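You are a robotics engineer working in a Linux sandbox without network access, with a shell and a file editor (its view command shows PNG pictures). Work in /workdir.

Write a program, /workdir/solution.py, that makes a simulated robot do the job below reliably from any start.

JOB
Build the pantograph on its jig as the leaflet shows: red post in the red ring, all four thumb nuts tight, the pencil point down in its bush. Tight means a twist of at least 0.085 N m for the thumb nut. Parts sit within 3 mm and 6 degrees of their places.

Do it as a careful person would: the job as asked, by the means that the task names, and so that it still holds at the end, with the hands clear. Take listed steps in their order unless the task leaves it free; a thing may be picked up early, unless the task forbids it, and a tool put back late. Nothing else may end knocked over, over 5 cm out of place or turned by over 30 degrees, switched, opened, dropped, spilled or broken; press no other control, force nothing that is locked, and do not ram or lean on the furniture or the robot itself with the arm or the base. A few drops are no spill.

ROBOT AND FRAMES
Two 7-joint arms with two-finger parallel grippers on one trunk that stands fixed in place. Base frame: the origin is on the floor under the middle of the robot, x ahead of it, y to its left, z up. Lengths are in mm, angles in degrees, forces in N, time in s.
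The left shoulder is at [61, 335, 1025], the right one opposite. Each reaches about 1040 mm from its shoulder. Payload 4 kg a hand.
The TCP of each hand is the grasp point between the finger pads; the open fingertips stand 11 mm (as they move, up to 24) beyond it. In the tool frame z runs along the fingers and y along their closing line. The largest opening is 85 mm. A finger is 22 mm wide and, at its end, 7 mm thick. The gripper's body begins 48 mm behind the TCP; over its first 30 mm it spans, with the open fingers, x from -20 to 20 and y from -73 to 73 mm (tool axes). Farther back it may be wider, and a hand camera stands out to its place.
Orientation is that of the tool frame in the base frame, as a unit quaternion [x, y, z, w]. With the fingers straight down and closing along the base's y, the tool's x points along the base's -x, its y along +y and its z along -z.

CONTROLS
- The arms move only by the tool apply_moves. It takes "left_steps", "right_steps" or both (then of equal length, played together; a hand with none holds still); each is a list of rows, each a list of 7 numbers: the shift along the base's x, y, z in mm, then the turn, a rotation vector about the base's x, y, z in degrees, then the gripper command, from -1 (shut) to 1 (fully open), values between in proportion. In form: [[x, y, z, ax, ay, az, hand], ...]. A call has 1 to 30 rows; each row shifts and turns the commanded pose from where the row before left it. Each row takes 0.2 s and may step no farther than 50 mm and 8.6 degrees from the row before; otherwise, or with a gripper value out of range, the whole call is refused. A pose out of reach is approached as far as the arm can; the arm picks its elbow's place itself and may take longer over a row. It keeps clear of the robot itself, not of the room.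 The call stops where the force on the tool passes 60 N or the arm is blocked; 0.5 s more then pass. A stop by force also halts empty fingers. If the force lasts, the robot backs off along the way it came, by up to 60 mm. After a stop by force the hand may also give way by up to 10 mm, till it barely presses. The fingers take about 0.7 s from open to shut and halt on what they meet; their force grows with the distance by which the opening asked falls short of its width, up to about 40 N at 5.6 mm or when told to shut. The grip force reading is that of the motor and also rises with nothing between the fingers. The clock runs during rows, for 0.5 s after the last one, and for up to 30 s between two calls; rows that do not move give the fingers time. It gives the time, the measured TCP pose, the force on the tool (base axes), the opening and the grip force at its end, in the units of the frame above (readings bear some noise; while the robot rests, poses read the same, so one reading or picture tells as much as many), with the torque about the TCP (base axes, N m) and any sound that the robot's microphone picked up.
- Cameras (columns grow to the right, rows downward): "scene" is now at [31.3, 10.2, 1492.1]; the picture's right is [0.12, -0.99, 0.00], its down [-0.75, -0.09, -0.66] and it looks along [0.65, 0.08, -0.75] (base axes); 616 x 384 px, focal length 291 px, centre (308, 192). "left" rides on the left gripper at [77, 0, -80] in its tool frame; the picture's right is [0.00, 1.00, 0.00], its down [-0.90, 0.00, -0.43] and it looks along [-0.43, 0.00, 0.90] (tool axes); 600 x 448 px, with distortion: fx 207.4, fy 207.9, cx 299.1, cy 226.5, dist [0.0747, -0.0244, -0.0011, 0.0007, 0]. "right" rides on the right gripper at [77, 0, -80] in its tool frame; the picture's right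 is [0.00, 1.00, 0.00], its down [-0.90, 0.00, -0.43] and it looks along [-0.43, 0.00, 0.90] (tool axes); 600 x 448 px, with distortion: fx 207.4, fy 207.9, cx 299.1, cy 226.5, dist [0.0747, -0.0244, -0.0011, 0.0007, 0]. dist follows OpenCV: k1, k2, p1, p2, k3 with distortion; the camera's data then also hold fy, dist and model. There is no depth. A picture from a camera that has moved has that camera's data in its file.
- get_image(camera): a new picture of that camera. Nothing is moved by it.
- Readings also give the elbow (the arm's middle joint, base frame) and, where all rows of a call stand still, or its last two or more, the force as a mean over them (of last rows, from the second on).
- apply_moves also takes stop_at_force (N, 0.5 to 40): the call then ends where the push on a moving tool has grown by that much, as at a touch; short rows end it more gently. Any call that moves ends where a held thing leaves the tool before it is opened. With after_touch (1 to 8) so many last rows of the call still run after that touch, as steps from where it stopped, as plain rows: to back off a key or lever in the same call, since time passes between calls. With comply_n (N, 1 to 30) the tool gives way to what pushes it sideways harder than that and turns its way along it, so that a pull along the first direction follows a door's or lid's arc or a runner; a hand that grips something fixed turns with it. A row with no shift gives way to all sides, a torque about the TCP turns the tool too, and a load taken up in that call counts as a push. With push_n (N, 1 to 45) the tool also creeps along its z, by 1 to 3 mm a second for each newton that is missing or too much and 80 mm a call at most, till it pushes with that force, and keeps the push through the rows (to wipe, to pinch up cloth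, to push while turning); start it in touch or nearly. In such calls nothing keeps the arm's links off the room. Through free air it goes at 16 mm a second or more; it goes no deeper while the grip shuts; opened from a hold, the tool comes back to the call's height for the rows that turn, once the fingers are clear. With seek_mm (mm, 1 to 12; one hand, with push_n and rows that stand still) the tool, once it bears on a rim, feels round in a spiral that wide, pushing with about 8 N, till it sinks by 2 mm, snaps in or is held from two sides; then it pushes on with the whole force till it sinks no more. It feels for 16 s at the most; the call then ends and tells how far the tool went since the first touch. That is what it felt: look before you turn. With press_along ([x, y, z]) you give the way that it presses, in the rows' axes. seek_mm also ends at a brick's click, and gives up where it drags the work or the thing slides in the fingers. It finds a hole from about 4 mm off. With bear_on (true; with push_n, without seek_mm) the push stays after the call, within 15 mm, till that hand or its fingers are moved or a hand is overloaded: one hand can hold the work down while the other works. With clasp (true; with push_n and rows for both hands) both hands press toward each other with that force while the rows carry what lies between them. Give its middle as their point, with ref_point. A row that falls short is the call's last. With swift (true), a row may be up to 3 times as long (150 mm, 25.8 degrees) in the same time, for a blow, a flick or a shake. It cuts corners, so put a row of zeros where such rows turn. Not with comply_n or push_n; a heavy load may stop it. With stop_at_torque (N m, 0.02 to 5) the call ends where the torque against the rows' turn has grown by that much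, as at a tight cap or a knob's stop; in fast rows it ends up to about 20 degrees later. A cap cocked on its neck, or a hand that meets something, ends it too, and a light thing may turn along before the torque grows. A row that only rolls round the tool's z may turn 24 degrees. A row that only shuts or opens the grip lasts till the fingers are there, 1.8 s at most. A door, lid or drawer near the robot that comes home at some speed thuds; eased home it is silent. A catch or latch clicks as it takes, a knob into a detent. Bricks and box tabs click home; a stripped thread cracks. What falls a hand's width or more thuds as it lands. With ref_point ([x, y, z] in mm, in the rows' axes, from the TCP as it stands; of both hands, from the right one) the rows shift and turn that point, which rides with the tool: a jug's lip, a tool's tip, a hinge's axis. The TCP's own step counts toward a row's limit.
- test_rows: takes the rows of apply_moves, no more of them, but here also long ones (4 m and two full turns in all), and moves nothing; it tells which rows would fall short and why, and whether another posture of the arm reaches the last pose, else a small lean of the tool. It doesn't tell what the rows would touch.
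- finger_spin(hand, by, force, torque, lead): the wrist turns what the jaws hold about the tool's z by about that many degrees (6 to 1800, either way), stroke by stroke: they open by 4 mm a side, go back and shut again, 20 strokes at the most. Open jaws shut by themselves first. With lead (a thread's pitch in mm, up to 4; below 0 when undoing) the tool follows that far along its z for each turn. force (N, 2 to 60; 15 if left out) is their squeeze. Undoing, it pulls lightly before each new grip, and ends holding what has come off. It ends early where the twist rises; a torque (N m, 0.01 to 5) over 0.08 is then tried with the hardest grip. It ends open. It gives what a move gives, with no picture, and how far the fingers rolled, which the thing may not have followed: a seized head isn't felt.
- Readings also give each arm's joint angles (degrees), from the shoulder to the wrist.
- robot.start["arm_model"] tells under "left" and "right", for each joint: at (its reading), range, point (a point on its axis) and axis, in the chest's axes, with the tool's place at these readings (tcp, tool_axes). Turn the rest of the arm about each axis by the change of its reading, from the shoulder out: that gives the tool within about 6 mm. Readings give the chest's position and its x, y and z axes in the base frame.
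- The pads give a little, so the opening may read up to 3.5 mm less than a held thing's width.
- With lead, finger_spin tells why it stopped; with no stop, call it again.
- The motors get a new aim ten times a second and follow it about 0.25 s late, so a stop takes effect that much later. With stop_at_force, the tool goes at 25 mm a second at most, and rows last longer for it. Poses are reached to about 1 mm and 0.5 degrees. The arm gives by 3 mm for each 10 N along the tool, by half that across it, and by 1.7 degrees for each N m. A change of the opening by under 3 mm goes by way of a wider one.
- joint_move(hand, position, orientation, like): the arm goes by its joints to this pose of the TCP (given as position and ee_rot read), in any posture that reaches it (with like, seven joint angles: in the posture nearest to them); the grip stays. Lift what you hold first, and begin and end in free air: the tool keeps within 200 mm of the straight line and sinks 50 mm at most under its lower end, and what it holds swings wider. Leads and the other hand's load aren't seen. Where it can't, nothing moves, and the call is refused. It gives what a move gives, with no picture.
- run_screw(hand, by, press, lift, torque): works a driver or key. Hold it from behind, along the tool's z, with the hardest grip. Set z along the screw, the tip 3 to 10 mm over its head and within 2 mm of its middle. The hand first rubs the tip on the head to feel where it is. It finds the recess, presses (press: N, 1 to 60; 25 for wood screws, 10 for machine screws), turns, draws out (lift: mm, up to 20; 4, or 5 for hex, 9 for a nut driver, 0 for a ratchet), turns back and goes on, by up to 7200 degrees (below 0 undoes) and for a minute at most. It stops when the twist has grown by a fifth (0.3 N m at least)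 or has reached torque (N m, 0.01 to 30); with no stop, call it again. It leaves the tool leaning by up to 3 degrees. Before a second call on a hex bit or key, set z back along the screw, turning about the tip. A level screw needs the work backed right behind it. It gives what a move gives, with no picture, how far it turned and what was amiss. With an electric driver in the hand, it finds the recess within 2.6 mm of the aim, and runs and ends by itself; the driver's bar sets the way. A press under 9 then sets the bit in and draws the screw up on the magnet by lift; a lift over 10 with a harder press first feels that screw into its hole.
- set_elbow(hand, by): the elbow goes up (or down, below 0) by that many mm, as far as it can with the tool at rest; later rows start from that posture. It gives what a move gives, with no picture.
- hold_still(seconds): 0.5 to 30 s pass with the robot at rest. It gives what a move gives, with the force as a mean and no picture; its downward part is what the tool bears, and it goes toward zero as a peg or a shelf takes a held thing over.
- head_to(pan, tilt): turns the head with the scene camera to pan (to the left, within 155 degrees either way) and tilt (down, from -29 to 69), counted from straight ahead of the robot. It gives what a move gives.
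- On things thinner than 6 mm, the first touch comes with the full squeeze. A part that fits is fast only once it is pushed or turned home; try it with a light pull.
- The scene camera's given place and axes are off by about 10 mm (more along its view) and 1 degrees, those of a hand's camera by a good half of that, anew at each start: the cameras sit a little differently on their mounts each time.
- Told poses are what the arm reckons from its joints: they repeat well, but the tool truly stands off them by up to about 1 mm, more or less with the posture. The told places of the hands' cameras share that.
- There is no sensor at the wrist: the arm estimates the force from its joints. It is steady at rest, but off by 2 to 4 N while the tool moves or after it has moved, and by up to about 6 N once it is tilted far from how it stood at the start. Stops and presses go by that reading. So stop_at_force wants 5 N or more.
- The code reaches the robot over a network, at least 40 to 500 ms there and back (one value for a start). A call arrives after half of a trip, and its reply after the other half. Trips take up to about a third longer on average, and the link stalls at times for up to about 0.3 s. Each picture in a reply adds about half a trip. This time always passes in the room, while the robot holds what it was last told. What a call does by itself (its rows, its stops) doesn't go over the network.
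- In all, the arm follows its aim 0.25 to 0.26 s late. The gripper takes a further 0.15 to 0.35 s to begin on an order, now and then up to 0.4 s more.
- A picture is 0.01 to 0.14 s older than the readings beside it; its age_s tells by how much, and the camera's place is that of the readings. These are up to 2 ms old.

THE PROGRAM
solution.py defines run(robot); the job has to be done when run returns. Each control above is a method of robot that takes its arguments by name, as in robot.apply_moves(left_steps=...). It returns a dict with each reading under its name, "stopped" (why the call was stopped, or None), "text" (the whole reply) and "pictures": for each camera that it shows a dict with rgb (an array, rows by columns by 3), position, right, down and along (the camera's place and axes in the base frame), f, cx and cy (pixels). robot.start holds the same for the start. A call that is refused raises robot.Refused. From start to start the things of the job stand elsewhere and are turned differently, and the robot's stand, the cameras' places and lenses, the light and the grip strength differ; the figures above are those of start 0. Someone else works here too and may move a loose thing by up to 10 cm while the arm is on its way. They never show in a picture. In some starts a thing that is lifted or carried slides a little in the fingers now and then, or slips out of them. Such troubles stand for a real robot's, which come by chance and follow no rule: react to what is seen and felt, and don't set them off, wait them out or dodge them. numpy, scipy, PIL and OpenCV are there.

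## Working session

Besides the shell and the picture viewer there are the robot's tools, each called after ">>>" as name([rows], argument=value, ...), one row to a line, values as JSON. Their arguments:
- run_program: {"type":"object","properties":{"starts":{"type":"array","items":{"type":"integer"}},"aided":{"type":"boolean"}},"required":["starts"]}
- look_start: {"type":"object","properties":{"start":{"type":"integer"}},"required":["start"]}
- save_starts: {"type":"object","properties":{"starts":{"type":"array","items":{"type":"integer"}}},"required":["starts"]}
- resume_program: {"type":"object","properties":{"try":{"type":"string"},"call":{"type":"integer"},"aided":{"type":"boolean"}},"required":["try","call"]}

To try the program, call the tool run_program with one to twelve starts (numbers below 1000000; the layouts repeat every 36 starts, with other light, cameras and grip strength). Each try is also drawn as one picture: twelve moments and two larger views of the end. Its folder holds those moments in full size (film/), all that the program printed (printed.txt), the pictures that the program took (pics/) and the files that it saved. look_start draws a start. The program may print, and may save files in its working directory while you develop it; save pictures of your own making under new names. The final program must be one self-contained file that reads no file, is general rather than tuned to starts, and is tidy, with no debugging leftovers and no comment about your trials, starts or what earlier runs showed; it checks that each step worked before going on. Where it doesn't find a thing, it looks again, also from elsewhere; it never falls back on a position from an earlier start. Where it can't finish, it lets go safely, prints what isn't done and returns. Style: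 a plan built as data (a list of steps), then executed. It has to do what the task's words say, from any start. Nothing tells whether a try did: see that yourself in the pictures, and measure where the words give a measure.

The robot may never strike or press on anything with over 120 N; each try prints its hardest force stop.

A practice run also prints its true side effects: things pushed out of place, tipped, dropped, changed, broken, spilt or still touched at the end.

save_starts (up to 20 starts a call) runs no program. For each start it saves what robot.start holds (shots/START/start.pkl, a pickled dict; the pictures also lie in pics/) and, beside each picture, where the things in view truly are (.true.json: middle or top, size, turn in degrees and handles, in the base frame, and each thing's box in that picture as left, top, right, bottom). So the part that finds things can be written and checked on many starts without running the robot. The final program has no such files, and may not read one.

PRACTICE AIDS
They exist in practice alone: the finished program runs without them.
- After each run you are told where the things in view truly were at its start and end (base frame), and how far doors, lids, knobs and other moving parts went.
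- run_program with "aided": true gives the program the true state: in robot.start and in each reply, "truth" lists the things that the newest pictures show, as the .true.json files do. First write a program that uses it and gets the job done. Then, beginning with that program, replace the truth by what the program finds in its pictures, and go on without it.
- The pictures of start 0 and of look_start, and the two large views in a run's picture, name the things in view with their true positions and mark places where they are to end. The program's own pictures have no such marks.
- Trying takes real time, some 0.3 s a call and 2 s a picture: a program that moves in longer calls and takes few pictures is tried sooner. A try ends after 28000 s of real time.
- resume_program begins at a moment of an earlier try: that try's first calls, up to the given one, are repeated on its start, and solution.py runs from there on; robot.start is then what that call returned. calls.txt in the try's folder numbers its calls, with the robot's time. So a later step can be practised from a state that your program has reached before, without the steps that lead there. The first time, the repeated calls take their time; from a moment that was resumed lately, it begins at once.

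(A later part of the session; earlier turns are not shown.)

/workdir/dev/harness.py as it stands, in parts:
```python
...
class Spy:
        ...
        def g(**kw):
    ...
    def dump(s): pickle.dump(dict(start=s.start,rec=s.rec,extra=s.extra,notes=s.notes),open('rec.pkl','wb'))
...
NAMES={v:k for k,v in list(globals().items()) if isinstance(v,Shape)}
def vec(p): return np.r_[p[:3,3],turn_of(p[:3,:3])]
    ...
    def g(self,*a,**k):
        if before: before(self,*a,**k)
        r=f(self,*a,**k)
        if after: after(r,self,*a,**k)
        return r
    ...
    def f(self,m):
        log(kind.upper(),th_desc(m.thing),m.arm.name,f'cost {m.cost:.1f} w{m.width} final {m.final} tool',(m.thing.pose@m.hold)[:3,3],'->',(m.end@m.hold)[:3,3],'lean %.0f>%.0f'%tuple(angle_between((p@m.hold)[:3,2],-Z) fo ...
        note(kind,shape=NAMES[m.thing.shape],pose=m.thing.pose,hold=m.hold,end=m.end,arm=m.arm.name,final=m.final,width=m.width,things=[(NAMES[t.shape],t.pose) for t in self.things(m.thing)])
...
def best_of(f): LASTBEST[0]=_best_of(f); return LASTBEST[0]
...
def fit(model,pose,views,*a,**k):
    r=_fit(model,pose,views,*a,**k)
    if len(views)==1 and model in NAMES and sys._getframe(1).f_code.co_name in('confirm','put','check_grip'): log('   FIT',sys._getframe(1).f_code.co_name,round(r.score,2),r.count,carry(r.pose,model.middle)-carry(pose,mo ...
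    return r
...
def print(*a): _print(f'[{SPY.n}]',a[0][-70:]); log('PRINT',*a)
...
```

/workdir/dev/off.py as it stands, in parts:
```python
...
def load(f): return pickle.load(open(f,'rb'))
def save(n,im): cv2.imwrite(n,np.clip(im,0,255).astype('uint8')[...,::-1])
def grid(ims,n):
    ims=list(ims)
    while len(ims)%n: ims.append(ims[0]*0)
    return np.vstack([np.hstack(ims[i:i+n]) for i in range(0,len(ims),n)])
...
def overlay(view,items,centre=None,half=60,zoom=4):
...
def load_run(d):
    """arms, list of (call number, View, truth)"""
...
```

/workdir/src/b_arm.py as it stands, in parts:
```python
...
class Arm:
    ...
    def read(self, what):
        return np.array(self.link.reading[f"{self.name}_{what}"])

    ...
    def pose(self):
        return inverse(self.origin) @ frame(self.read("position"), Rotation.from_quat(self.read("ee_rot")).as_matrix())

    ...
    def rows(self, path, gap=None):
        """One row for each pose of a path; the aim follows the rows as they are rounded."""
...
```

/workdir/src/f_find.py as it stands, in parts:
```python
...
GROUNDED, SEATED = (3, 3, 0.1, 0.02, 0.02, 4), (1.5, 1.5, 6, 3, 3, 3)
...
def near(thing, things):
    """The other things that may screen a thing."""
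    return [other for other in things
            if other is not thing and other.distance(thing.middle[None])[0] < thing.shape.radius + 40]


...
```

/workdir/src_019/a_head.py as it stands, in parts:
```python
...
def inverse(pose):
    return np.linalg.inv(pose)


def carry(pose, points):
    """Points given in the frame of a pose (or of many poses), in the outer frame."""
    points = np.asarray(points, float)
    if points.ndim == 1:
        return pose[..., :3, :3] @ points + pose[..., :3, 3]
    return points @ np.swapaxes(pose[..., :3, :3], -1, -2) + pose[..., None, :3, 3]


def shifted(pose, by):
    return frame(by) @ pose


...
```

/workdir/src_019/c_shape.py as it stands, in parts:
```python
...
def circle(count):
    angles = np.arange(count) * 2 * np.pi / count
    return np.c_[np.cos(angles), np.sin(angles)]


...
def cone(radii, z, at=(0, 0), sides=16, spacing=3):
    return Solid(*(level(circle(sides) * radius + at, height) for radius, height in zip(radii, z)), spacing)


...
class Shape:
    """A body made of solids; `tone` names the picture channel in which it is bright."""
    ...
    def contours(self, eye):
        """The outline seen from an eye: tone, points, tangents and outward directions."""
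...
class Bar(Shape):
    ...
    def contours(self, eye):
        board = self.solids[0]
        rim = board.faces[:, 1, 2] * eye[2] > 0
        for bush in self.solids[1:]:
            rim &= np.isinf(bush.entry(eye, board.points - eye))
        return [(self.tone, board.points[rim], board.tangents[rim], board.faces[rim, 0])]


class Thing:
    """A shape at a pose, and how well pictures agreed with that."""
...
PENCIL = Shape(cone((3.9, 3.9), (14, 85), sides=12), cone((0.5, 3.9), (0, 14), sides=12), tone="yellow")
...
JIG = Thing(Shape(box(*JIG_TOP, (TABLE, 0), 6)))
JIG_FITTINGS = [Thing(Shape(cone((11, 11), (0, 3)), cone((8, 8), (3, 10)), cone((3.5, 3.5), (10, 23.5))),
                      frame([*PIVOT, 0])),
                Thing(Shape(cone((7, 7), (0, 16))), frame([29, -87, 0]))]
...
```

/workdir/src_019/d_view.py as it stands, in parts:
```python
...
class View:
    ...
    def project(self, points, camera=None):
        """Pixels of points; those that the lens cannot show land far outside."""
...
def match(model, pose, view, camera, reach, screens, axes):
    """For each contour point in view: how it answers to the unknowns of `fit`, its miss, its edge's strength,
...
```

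```bash
cd /workdir; cat > dev/x2.py <<'E'
"""collect the offset checks of runs with their views and the truth"""
exec(open('dev/off.py').read())
def cases(runs,want=None):
    for d in runs:
        A,V=load_run(d); r=load(d+'/rec.pkl')
        for n,k,o in r['notes']:
            if k!='offset' or (want and not want(o)): continue
            vs=[v for v in V if v.n<=n][-2:]
            S=globals()[o['shape']]; part=Thing(S,o['pose']); built=[Thing(globals()[a],b) for a,b in o['built']]
            word={'RED_POST':'red','BLACK_POST':'black','NUT':'nut','PENCIL':'pencil'}.get(o['shape'],' bar')
            c=carry(vs[0].arm.origin,part.middle); T=[t for v in vs for t in v.truth if word in t['name'] and 'rest' not in t['name']]
            t=min(T,key=lambda t:np.linalg.norm(t['centre']-c),default=None)
            e=(np.linalg.norm(t['centre']-c),t['tilt']) if t else (99,0)
            yield d[5:8]+'_'+d[-2:]+f'#{n}',part,built,vs,e,o['r']
E
python3 - <<'E'
exec(open('dev/x2.py').read())
ims=[]
for name,part,built,vs,e,r in cases(['runs/020_start70','runs/020_start61','runs/020_start71'],lambda o:o['shape']=='PENCIL' and o['r']>3):
    if len(ims)>=12 or any(name[:6]==n for n in globals().setdefault('seen',[])[:-1] if seen.count(n)>=2): continue
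    seen.append(name[:6])
    if seen.count(name[:6])>2: continue
    print(name,e,[ (round(f.score,2),round(f.pose[2,3],1)) for f in (fit(PENCIL,shifted(part.pose,Z*l),vs,(1.5,1.5,.01,3,3,3),(5,4,3,2,1.5),near(part,[JIG,*JIG_FITTINGS,*built])) for l in (-6,-3,0,3,6,9,12))])
    for v in vs: ims.append(overlay(v,[(PENCIL,part.pose)],carry(part.pose,[0,0,50]),70,2))
save('m.png',grid(ims,4))
E
```

```text
020_70#472 (np.float64(0.3930302435386016), 1) [(np.float64(0.41), np.float64(-5.9)), (np.float64(0.37), np.float64(-3.0)), (np.float64(0.32), np.float64(0.0)), (np.float64(0.41), np.float64(3.0)), (np.float64(0.47), np.float64(6.0)), (np.float64(0.51), np.float64(9.1)), (np.float64(0.39), np.float64(12.0))]
020_70#478 (np.float64(0.3930302435386016), 1) [(np.float64(0.55), np.float64(-5.9)), (np.float64(0.49), np.float64(-3.0)), (np.float64(0.4), np.float64(0.0)), (np.float64(0.51), np.float64(3.0)), (np.float64(0.64), np.float64(6.0)), (np.float64(0.65), np.float64(9.1)), (np.float64(0.55), np.float64(12.0))]
020_61#503 (np.float64(1.2289049949129018), 1) [(np.float64(0.47), np.float64(-6.0)), (np.float64(0.55), np.float64(-3.0)), (np.float64(0.51), np.float64(0.0)), (np.float64(0.51), np.float64(3.0)), (np.float64(0.56), np.float64(6.1)), (np.float64(0.47), np.float64(9.0)), (np.float64(0.49), np.float64(12.0))]
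020_61#509 (np.float64(1.2289049949129018), 1) [(np.float64(0.54), np.float64(-5.9)), (np.float64(0.56), np.float64(-3.0)), (np.float64(0.47), np.float64(0.0)), (np.float64(0.57), np.float64(3.0)), (np.float64(0.66), np.float64(6.1)), (np.float64(0.56), np.float64(9.0)), (np.float64(0.54), np.float64(12.0))]
020_71#477 (np.float64(1.1927055131496147), 0) [(np.float64(0.51), np.float64(-6.0)), (np.float64(0.54), np.float64(-3.0)), (np.float64(0.53), np.float64(0.0)), (np.float64(0.57), np.float64(3.0)), (np.float64(0.55), np.float64(6.0)), (np.float64(0.56), np.float64(9.0)), (np.float64(0.56), np.float64(12.0))]
```

View /workdir/m.png

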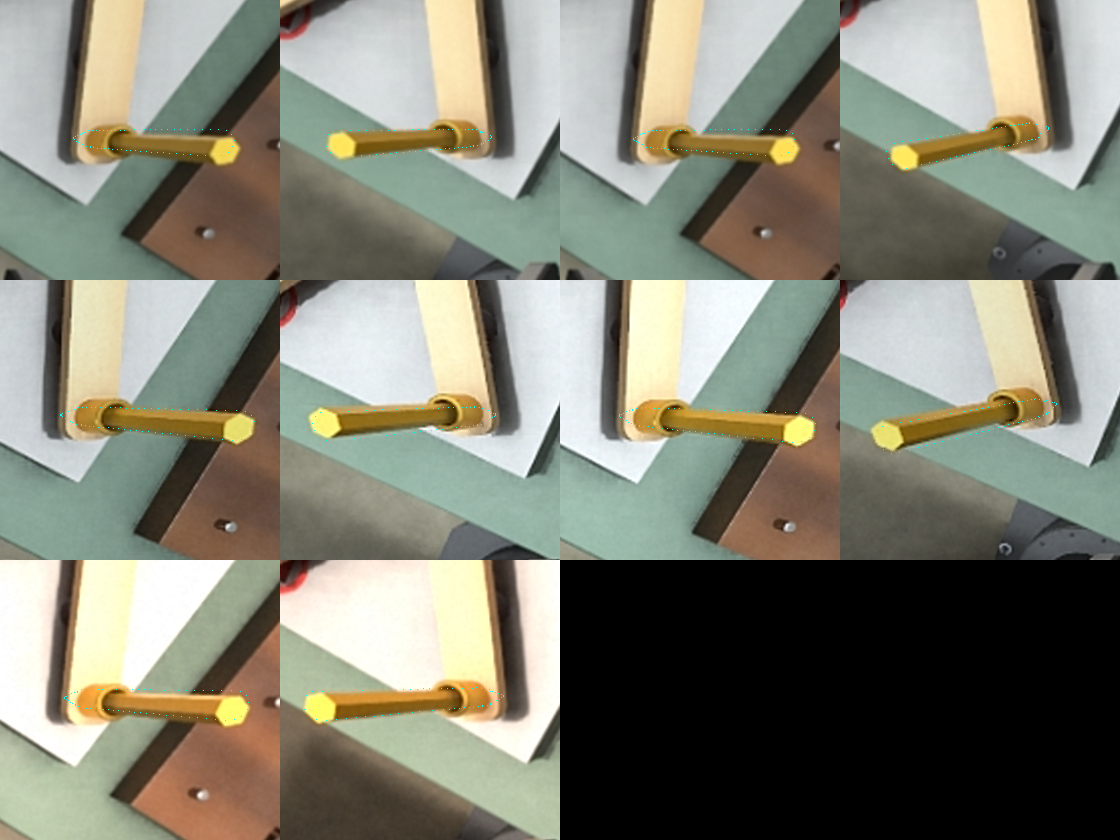

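```bash
cd /workdir; cat > dev/x3.py <<'E'
exec(open('dev/x2.py').read())
C=list(cases(sorted(glob.glob('runs/017_*')+glob.glob('runs/019_*')+glob.glob('runs/020_*')),lambda o:o['shape']=='PENCIL'))
for r in (3.9,4.2,4.5):
  for reaches in ((5,4,3,2,1.5),(8,6,4,3,2,1.5)):
    S=Shape(cone((r,r),(14,85),sides=12),cone((.5,r),(0,14),sides=12),tone='yellow'); rows=[]
    for name,part,built,vs,e,_ in C:
        f=best_of(fit(S,shifted(part.pose,Z*l),vs,SEATED,reaches,near(part,[JIG,*JIG_FITTINGS,*built])) for l in (0,6,12))
        sh=np.linalg.norm(carry(f.pose,S.corners)-carry(part.pose,S.corners),axis=1).mean()
        rows.append((e[0]<3,f.score,f.pose[2,3],sh))
    R=np.array(rows); g=R[R[:,0]>0]; b=R[R[:,0]==0]
    print(r,reaches[0],len(g),'score',np.percentile(g[:,1],[0,10,50]),'z',np.percentile(g[:,2],[0,10,50,90,100]),'off>3:',(g[:,3]>3).sum(),'empty',len(b),b[:,1].max() if len(b) else '')
E
python3 dev/x3.py
```

```text
3.9 5 54 score [0.5  0.57 0.65] z [-0.66  0.12  4.22  9.85 16.27] off>3: 31 empty 12 0.25138665718402614
3.9 8 54 score [0.39 0.54 0.65] z [-0.66  0.07  4.59 15.07 16.59] off>3: 30 empty 12 0.24844188379342408
4.2 5 54 score [0.44 0.51 0.6 ] z [-0.54 -0.04  3.89  9.66 15.48] off>3: 31 empty 12 0.3042571565695198
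4.2 8 54 score [0.4  0.44 0.6 ] z [-1.09 -0.21  2.46 14.87 16.  ] off>3: 26 empty 12 0.25829777016498817
4.5 5 54 score [0.35 0.45 0.55] z [-1.19 -0.5   2.55  9.4  14.58] off>3: 26 empty 12 0.24418470215406082
4.5 8 54 score [0.35 0.42 0.54] z [-1.16 -0.56  0.06  9.15 14.59] off>3: 18 empty 12 0.23394601098622883
```

```bash
cd /workdir; python3 - <<'E'
exec(open('dev/x2.py').read())
ims=[]
for name,part,built,vs,e,r in list(cases(['runs/020_start70'],lambda o:o['shape']=='PENCIL' and o['r']>3))[1:2]:
    scr=near(part,[JIG,*JIG_FITTINGS,*built]); print([NAMES.get(s.shape) for s in scr])
    for l in (0,6):
        f=fit(PENCIL,shifted(part.pose,Z*l),vs,(1.5,1.5,.01,3,3,3),(5,4,3,2,1.5),scr); print(f.score,f.count,vec(f.pose))
        for v in vs:
            c=carry(part.pose,[0,0,58]); im=overlay(v,[],c,55,5); c0=v.project(c).round()
            (tone,pts,tg,out),=PENCIL.contours(carry(inverse(f.pose),v.pose[:3,3])); P=carry(f.pose,pts); px=v.project(P)
            rows=np.vstack(list(match(PENCIL,f.pose,v,v.pose,1.5,scr,np.eye(3))))
            for p,row in zip(px,rows):
                q=((p-c0+55)*5).round().astype(int)
                cv2.circle(im,tuple(q),2,(255,0,255) if not row[15] else (0,255,0) if abs(row[13])<.7 and row[14]>12 else (255,0,0),-1)
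            ims.append(im)
save('m.png',grid(ims,2))
E
```

```text
[None, None, 'RED_POST', 'BLACK_POST', 'SHORT_BAR', 'BUSH_BAR', 'NUT', 'NUT', 'NUT']
0.4043377049556345 83.0 [  -0.35 -105.14    0.01    1.11   -0.72    0.7 ]
0.6382968027462302 90.0 [  -0.76 -104.47    6.03   -0.43   -1.98    0.59]
```

View /workdir/m.png

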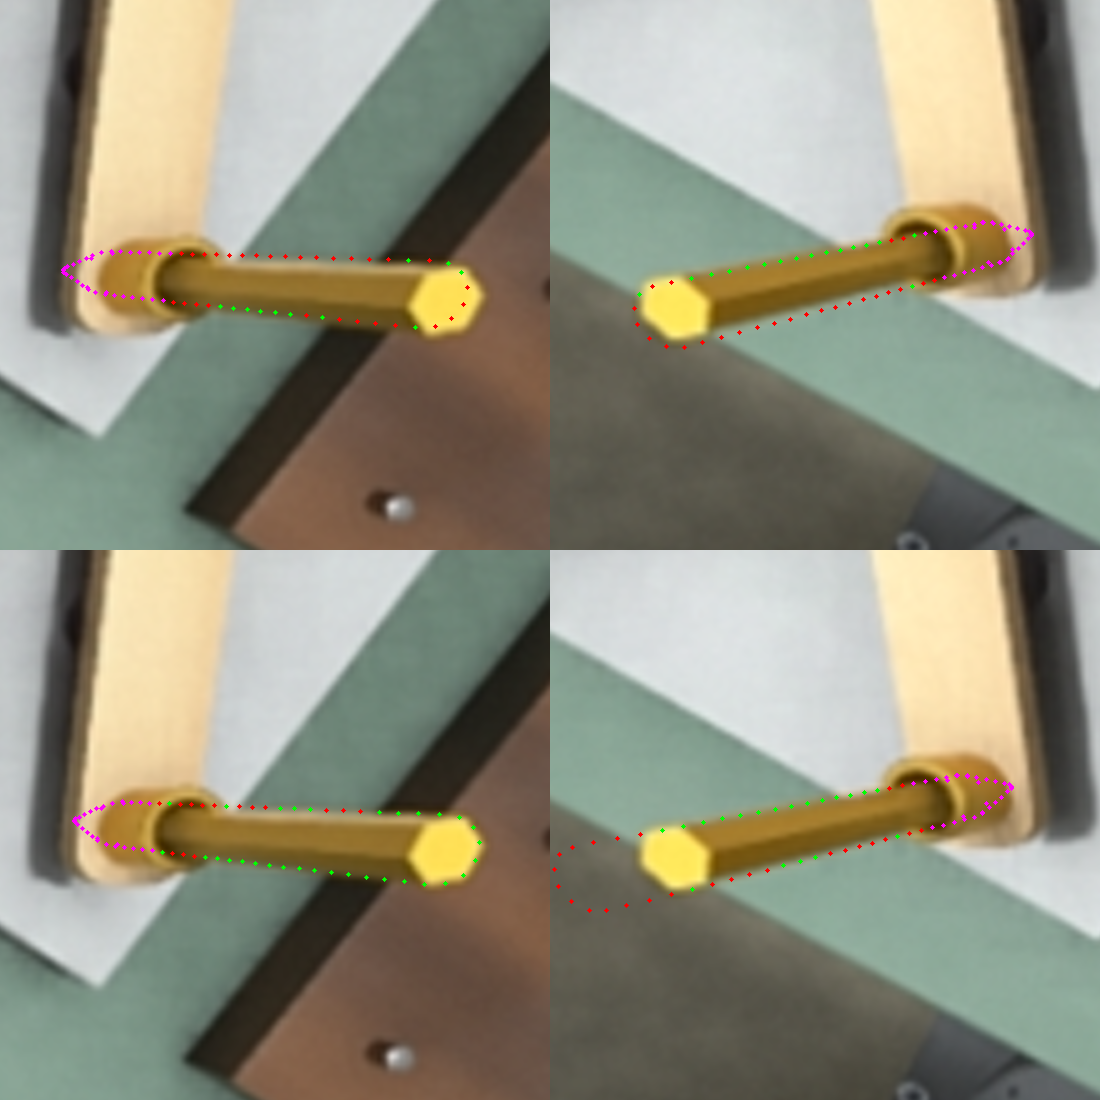

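```bash
cd /workdir; cat > dev/x3.py <<'E'
exec(open('dev/x2.py').read())
from collections import defaultdict
VAR={'old':dict(),'c.5':dict(camera_slack=(.5,.5,.5,.4,.4,.4)),'c1':dict(camera_slack=(1,1,.5,.7,.7,.7))}
res=defaultdict(list)
for name,part,built,vs,e,_ in cases(sorted(glob.glob('runs/017_*')+glob.glob('runs/019_*')+glob.glob('runs/020_*'))):
    S=part.shape
    for k,kw in VAR.items():
        F=[fit(S,shifted(part.pose,Z*l),vs,SEATED,(5,4,3,2,1.5),near(part,[JIG,*JIG_FITTINGS,*built]),**kw) for l in (0,6,12)]
        sh=[np.linalg.norm(carry(f.pose,S.corners)-carry(part.pose,S.corners),axis=1).mean() for f in F]
        res[k].append((name,NAMES[S],e,[(f.score,s,f.count,vec(inverse(part.pose)@f.pose)) for f,s in zip(F,sh)]))
pickle.dump(dict(res),open('dev/offres.pkl','wb'))
E
time python3 dev/x3.py; cat > dev/x4.py <<'E'
import pickle,numpy as np,sys
np.set_printoptions(precision=2,suppress=True,linewidth=200)
res=pickle.load(open('dev/offres.pkl','rb'))
for pen in (0,.02):
  for k,R in res.items():
    print(k,pen)
    for grp in ('POST','BAR','NUT','PENCIL'):
        rows=[(n,e,max(F,key=lambda f:f[0]-pen*f[1])) for n,s,e,F in R if grp in s]
        g=[r for r in rows if r[1][0]<2.6 and r[1][1]<4]; b=[r for r in rows if r[1][0]>7]
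        sc=np.array([r[2][0] for r in g]); sh=np.array([r[2][1] for r in g])
        print('  ',grp,len(g),'score',np.percentile(sc,[0,2,10,50]),'off',np.percentile(sh,[50,90,98,100]),(sh>3).sum(),'| absent',len(b),np.sort([r[2][0] for r in b])[-3:],'| tilted',[(round(r[2][0],2).item(),round(r[2][1],1).item()) for r in rows if r[1][0]<=7 and r[1][1]>=4])
E
python3 dev/x4.py
```

```text
old 0
   POST 101 score [0.47 0.5  0.55 0.71] off [0.78 1.5  1.89 3.03] 1 | absent 55 [0.51 0.53 0.53] | tilted [(0.64, 3.8), (0.69, 3.6), (0.71, 3.2), (0.45, 6.4), (0.44, 6.4), (0.46, 4.3), (0.49, 4.3), (0.71, 3.5)]
   BAR 100 score [0.75 0.75 0.79 0.91] off [0.96 1.46 2.14 2.88] 0 | absent 30 [0.3  0.32 0.33] | tilted []
   NUT 114 score [0.56 0.57 0.67 0.9 ] off [1.1  1.6  1.78 2.09] 0 | absent 20 [0.42 0.43 0.44] | tilted []
   PENCIL 54 score [0.5  0.51 0.57 0.65] off [ 4.6  10.27 16.18 16.31] 31 | absent 12 [0.22 0.24 0.25] | tilted []
c.5 0
   POST 101 score [0.62 0.65 0.68 0.78] off [0.61 1.24 1.83 3.01] 1 | absent 55 [0.54 0.55 0.55] | tilted [(0.67, 3.8), (0.7, 3.1), (0.72, 2.9), (0.61, 3.9), (0.53, 5.3), (0.56, 3.9), (0.6, 3.8), (0.71, 2.9)]
   BAR 100 score [0.77 0.79 0.83 0.93] off [0.64 1.01 1.25 1.34] 0 | absent 30 [0.31 0.35 0.36] | tilted []
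   NUT 114 score [0.9  0.91 0.92 0.95] off [1.04 1.56 1.76 2.12] 0 | absent 20 [0.43 0.45 0.46] | tilted []
   PENCIL 54 score [0.59 0.62 0.63 0.71] off [ 1.38  8.34 15.79 15.9 ] 21 | absent 12 [0.24 0.24 0.26] | tilted []
c1 0
   POST 101 score [0.62 0.65 0.69 0.78] off [0.56 1.24 1.73 3.02] 1 | absent 55 [0.56 0.57 0.58] | tilted [(0.66, 3.1), (0.7, 2.8), (0.71, 2.6), (0.6, 3.6), (0.54, 4.2), (0.55, 3.5), (0.58, 3.4), (0.7, 2.8)]
   BAR 100 score [0.77 0.79 0.83 0.93] off [0.58 1.03 1.53 1.75] 0 | absent 30 [0.31 0.35 0.36] | tilted []
   NUT 114 score [0.9  0.91 0.92 0.95] off [1.03 1.55 1.77 2.11] 0 | absent 20 [0.45 0.46 0.48] | tilted []
   PENCIL 54 score [0.61 0.63 0.65 0.71] off [ 1.29  8.73 15.04 15.23] 23 | absent 12 [0.25 0.26 0.26] | tilted []
old 0.02
   POST 101 score [0.47 0.5  0.55 0.71] off [0.77 1.37 1.89 3.03] 1 | absent 55 [0.51 0.53 0.53] | tilted [(0.64, 3.8), (0.69, 3.6), (0.71, 3.2), (0.44, 5.0), (0.43, 5.3), (0.46, 4.3), (0.49, 4.3), (0.71, 3.5)]
   BAR 100 score [0.75 0.75 0.79 0.91] off [0.96 1.46 2.14 2.88] 0 | absent 30 [0.3  0.32 0.33] | tilted []
   NUT 114 score [0.56 0.57 0.67 0.9 ] off [1.1  1.59 1.78 2.09] 0 | absent 20 [0.42 0.43 0.44] | tilted []
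   PENCIL 54 score [0.5  0.5  0.54 0.65] off [1.63 5.4  8.19 8.7 ] 15 | absent 12 [0.2  0.21 0.22] | tilted []
c.5 0.02
   POST 101 score [0.62 0.65 0.68 0.78] off [0.6  1.18 1.82 3.01] 1 | absent 55 [0.54 0.55 0.55] | tilted [(0.66, 3.4), (0.7, 3.1), (0.72, 2.9), (0.61, 3.9), (0.53, 4.8), (0.56, 3.9), (0.6, 3.8), (0.71, 2.9)]
   BAR 100 score [0.77 0.79 0.83 0.93] off [0.63 1.   1.21 1.34] 0 | absent 30 [0.31 0.35 0.36] | tilted []
   NUT 114 score [0.9  0.91 0.92 0.95] off [1.03 1.52 1.74 2.12] 0 | absent 20 [0.43 0.45 0.46] | tilted []
   PENCIL 54 score [0.54 0.55 0.62 0.7 ] off [1.05 1.47 2.36 2.52] 0 | absent 12 [0.21 0.22 0.24] | tilted []
c1 0.02
   POST 101 score [0.62 0.65 0.69 0.78] off [0.55 1.14 1.73 3.02] 1 | absent 55 [0.56 0.57 0.58] | tilted [(0.66, 3.1), (0.7, 2.8), (0.71, 2.6), (0.6, 3.6), (0.54, 4.2), (0.55, 3.5), (0.58, 3.4), (0.7, 2.4)]
   BAR 100 score [0.77 0.79 0.83 0.93] off [0.56 0.96 1.24 1.67] 0 | absent 30 [0.31 0.35 0.36] | tilted []
   NUT 114 score [0.9  0.91 0.92 0.95] off [1.03 1.54 1.75 2.06] 0 | absent 20 [0.45 0.46 0.48] | tilted []
   PENCIL 54 score [0.54 0.54 0.62 0.7 ] off [1.   1.51 2.69 2.71] 0 | absent 12 [0.19 0.24 0.26] | tilted []
real	2m6.869s
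user	2m4.888s
sys	0m1.540s
```

```bash
cd /workdir; cat > dev/x4.py <<'E'
import pickle,numpy as np,sys
np.set_printoptions(precision=2,suppress=True,linewidth=200)
R=pickle.load(open('dev/offres.pkl','rb'))['c.5']
for grp in ('POST','BAR','NUT','PENCIL'):
    rows=[(n,e,max(F,key=lambda f:f[0]-.02*abs(f[3][2]))) for n,s,e,F in R if grp in s]
    g=[r for r in rows if r[1][0]<2.6 and r[1][1]<4]
    V=np.array([r[2][3] for r in g])
    print(grp,'xy',np.percentile(np.hypot(V[:,0],V[:,1]),[50,90,100]),'z',np.percentile(V[:,2],[0,10,50,90,100]),'ang',np.percentile(np.linalg.norm(V[:,3:],axis=1),[50,90,98,100]))
    for r in rows:
        if (r not in g and r[2][0]>.45) if 0 else ((not any(r is q for q in g) and r[2][0]>.44) or (any(r is q for q in g) and r[2][1]>2)): print('   ',r[0],np.round(r[1],1),round(r[2][0],2),round(r[2][1],1),r[2][2],r[2][3])
E
python3 dev/x4.py
```

```text
POST xy [0.31 0.63 0.85] z [-1.81 -1.01 -0.37  0.04  2.88] ang [1.67 2.32 2.62 2.81]
    017_40#38 [403.4  90. ] 0.54 5.7 32.0 [-0.14  0.44 -5.6   2.36  0.34 -0.01]
    017_45#177 [2.7 0. ] 0.79 0.6 76.0 [-0.07  0.49 -0.27  0.99  1.04 -0.14]
    017_51#38 [335.8  90. ] 0.55 6.0 32.0 [-0.19  0.27 -5.9   1.8   0.5   0.04]
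    017_52#38 [340.9  90. ] 0.52 6.9 33.0 [ 0.01  0.52 -6.8   2.5   0.55 -0.14]
    017_53#38 [327.9  90. ] 0.55 7.3 35.0 [ 0.21  0.16 -7.24  1.65 -0.21  0.36]
    020_66#102 [3. 9.] 0.66 3.4 81.0 [ 0.77  0.8   2.32  4.52 -5.69  0.46]
    020_66#108 [3. 9.] 0.7 3.1 81.0 [ 1.    1.14  1.9   5.15 -5.9   0.92]
    020_66#149 [3. 9.] 0.72 2.9 81.0 [ 1.01  0.95  1.58  4.84 -5.75  1.33]
    020_66#200 [2.6 9. ] 0.61 3.9 83.0 [ 0.16  0.83  3.83  2.04 -1.57  0.13]
    020_66#242 [2.6 9. ] 0.53 4.8 83.0 [ 1.36 -0.13  4.68  0.92 -1.59 -0.68]
    020_66#278 [2.6 9. ] 0.56 3.9 82.0 [ 0.18  0.74  3.83  1.86 -1.5   0.84]
    020_66#313 [2.6 9. ] 0.6 3.8 82.0 [ 0.17  0.9   3.71  2.16 -1.63  0.82]
    020_66#340 [3. 9.] 0.71 2.9 82.0 [ 0.98  0.96  1.57  5.18 -5.69  0.78]
    020_67#80 [0.7 0. ] 0.68 3.0 83.0 [ 0.13  0.57  2.88  2.78 -0.43 -0.  ]
BAR xy [0.37 0.64 0.93] z [-0.53 -0.25  0.1   0.57  0.93] ang [0.41 1.16 2.15 2.24]
NUT xy [0.25 0.48 0.73] z [0.25 0.61 1.   1.5  2.1 ] ang [0.51 0.79 0.99 1.16]
    017_40#222 [184.1   0. ] 0.46 7.8 56.0 [-0.24  0.67 -7.78 -0.33 -0.2  -0.07]
    017_51#273 [6.5 0. ] 0.9 4.2 46.0 [ 0.04  0.78  4.14 -0.32 -0.37  0.13]
    017_53#238 [183.8   0. ] 0.45 7.7 59.0 [-0.11  0.78 -7.69 -0.74 -0.36  0.02]
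    019_40#282 [1.8 0. ] 0.95 2.1 91.0 [ 0.16 -0.18  2.1   0.26 -0.   -0.1 ]
PENCIL xy [1.03 1.75 2.03] z [-2.4  -0.15  0.31  0.69  1.23] ang [1.46 2.06 2.33 2.51]
    017_53#307 [1.2 1. ] 0.55 2.2 40.0 [ 0.42  0.01 -2.11 -0.18 -1.3  -0.42]
    017_53#313 [1.2 1. ] 0.55 2.4 40.0 [ 0.51  0.03 -2.21 -0.25 -1.3  -0.5 ]
    017_53#367 [1.2 1. ] 0.54 2.5 40.0 [ 0.42  0.07 -2.4  -0.14 -1.21 -0.48]
    017_53#421 [1.2 1. ] 0.55 2.4 40.0 [ 0.56  0.09 -2.23 -0.15 -1.3  -0.47]
```

```bash
cd /workdir; grep -E "SEEN|SURVEY|CLOSER" runs/020_start63/log.txt | tail -24 | cut -c1-80; cat dev/w4.py
```

```text
  SEEN NUT 0.74 [  85.3 -179.9    8.1] tilt 0
  SEEN PENCIL 0.81 [ 182.5 -210.4   30.6] tilt 3
  SEEN BLACK_POST 0.56 [ 128.6 -322.     4.7] tilt 0
  SEEN RED_POST 0.53 [ -25.9 -308.3  -11. ] tilt 90
  SEEN BLACK_POST 0.52 [ 176.5 -331.5    4.8] tilt 0
  SEEN BLACK_POST 0.52 [ 207.1 -292.6    4.8] tilt 0
SURVEY
  SEEN BOARD 0.66 [  84.3 -204.1   -8. ] tilt 0
  SEEN REST 0.65 [103.1 291.6 -10.9] tilt 0
  SEEN NUT 0.79 [ 135.6 -181.3    8.1] tilt 0
  SEEN NUT 0.71 [ 94.7 -45.1  32.5] tilt 90
  SEEN PENCIL 0.87 [ 182.7 -210.4   29.9] tilt 3
SURVEY
  SEEN BOARD 0.66 [  84.5 -204.2   -8. ] tilt 0
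  SEEN REST 0.64 [103.3 291.4 -11. ] tilt 0
  SEEN NUT 0.53 [ 99.6 -43.7  29.4] tilt 109
  SEEN NUT 0.52 [ 85.  -79.4  10.4] tilt 90
  SEEN PENCIL 0.83 [ 182.8 -210.6   30. ] tilt 4
SURVEY
  SEEN BOARD 0.66 [  84.4 -204.    -8. ] tilt 0
  SEEN REST 0.61 [103.1 291.7 -10.9] tilt 0
  SEEN NUT 0.92 [123.  -77.1   6.1] tilt 0
  SEEN NUT 0.81 [109.8 -38.3  28.1] tilt 0
  SEEN PENCIL 0.85 [ 182.7 -210.9   31.9] tilt 4
"""replay of recorded surveys: far finder on posts (and others), then recorded close looks"""
exec(open('dev/off.py').read())
import re
ALLK='all' in sys.argv
def err(f,TT):
    c=[(np.linalg.norm(f.middle-carry(P,S.middle)),S,P,t) for S,P,t in TT if TWINS.get(S,S) is TWINS.get(f.shape,f.shape)]
    if not c: return 'FALSE'
    d,S,P,t=min(c,key=lambda x:x[0])
    if d>20: return 'FALSE'
    return '%s%.1f/%.0f'%('' if S is f.shape else 'WRONGKIND ',d,angle_between(f.pose[:3,2],Z)-t['tilt'])+('!' if d>4.5 else '')
for d in [a for a in sys.argv[1:] if a!='all']:
    A,V=load_run(d); r=load(d+'/rec.pkl'); L=open(d+'/log.txt').read().split('\n')
    C=[]
    for i,l in enumerate(L):
        if l.startswith('CLOSER'):
            c=np.array([float(x) for x in re.search(r'\[(.*)\]',l).group(1).split()]); ns=[]
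            for m in L[i+1:]:
                if not m.startswith('  #'): break
                if ' pic ' in m: ns.append(int(m.split()[0][1:]))
            C.append((c,ns))
    S0=[n for n,k,o in r['notes'] if k=='survey0']; S1=[(n,o) for n,k,o in r['notes'] if k=='survey']
    for num,(n0,(n1,sv)) in enumerate(zip(S0,S1)):
        far=[v for v in V if n0<v.n<=n1][:10]
        if num==0: far=[v for h in A for v in [v for v in V[1:] if v.arm is A[h]][:6]]+far
        TT={(t['name'],tuple(t['centre'])):true_pose(t,A['right'].origin if t['centre'][1]<A['right'].origin[1,3] else A['left'].origin)+(t,) for v in far[-10:] for t in v.truth}
        TT=[x for x in TT.values() if x[0] is not None]
        built=[Thing(globals()[s],p) for s,p in sv['built']]
        votes=Votes(far,*SEARCH_AREA); t0=time.time()
        if ALLK:
            loose=[]
            for s in SEARCHES[:-1]:
                wanted=s.most-sum(TWINS.get(p.shape,p.shape) is s.shape for p in built)
                loose+=find(s,votes,[JIG,*JIG_FITTINGS]+built+loose)[:wanted] if wanted else []
            print(d[5:],num,' '.join(f'{NAMES[f.shape][:5]} {f.score:.2f} {err(f,TT)};' for f in loose),flush=True)
        else: loose=[Thing(globals()[s],p) for s,p,_ in sv['things'] if 'POST' not in s]
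        known=[JIG,*JIG_FITTINGS]+built+loose
        wanted=4-sum('POST' in s for s,p in sv['built'])
        if not wanted: continue
        F=find(SEARCHES[-1],votes,known)
        print(d[5:],num,'want',wanted,' '.join(f'{NAMES[f.shape][0]} {f.score:.2f} t{angle_between(f.pose[:3,2],Z):.0f} {err(f,TT)};' for f in F[:wanted+1]),'%.0fs'%(time.time()-t0),flush=True)
        for c,ns in C:
            if ns and n0<ns[0]<=n1:
                f=min(F,key=lambda f:np.linalg.norm(f.middle-c))
                if np.linalg.norm(f.middle-c)>20: continue
                pics=[v for v in V if v.n in ns]
                class B(Bench):
                    def __init__(s): s.loose=[]; s.arms=[None,None]
                    def look_at(s,*a):
                        if not pics: raise NoWay()
                        return pics.pop(0)
                kept=[g for g in F[:F.index(f)] if err(g,TT)!='FALSE']
                R=B().look_closer(f,SEARCHES[-1],far,known+kept,[])
                print('      closer',err(f,TT),'->',*[f'{NAMES[g.shape][0]} {g.score:.2f} t{angle_between(g.pose[:3,2],Z):.0f} {err(g,TT)}' for g in R],flush=True)
```

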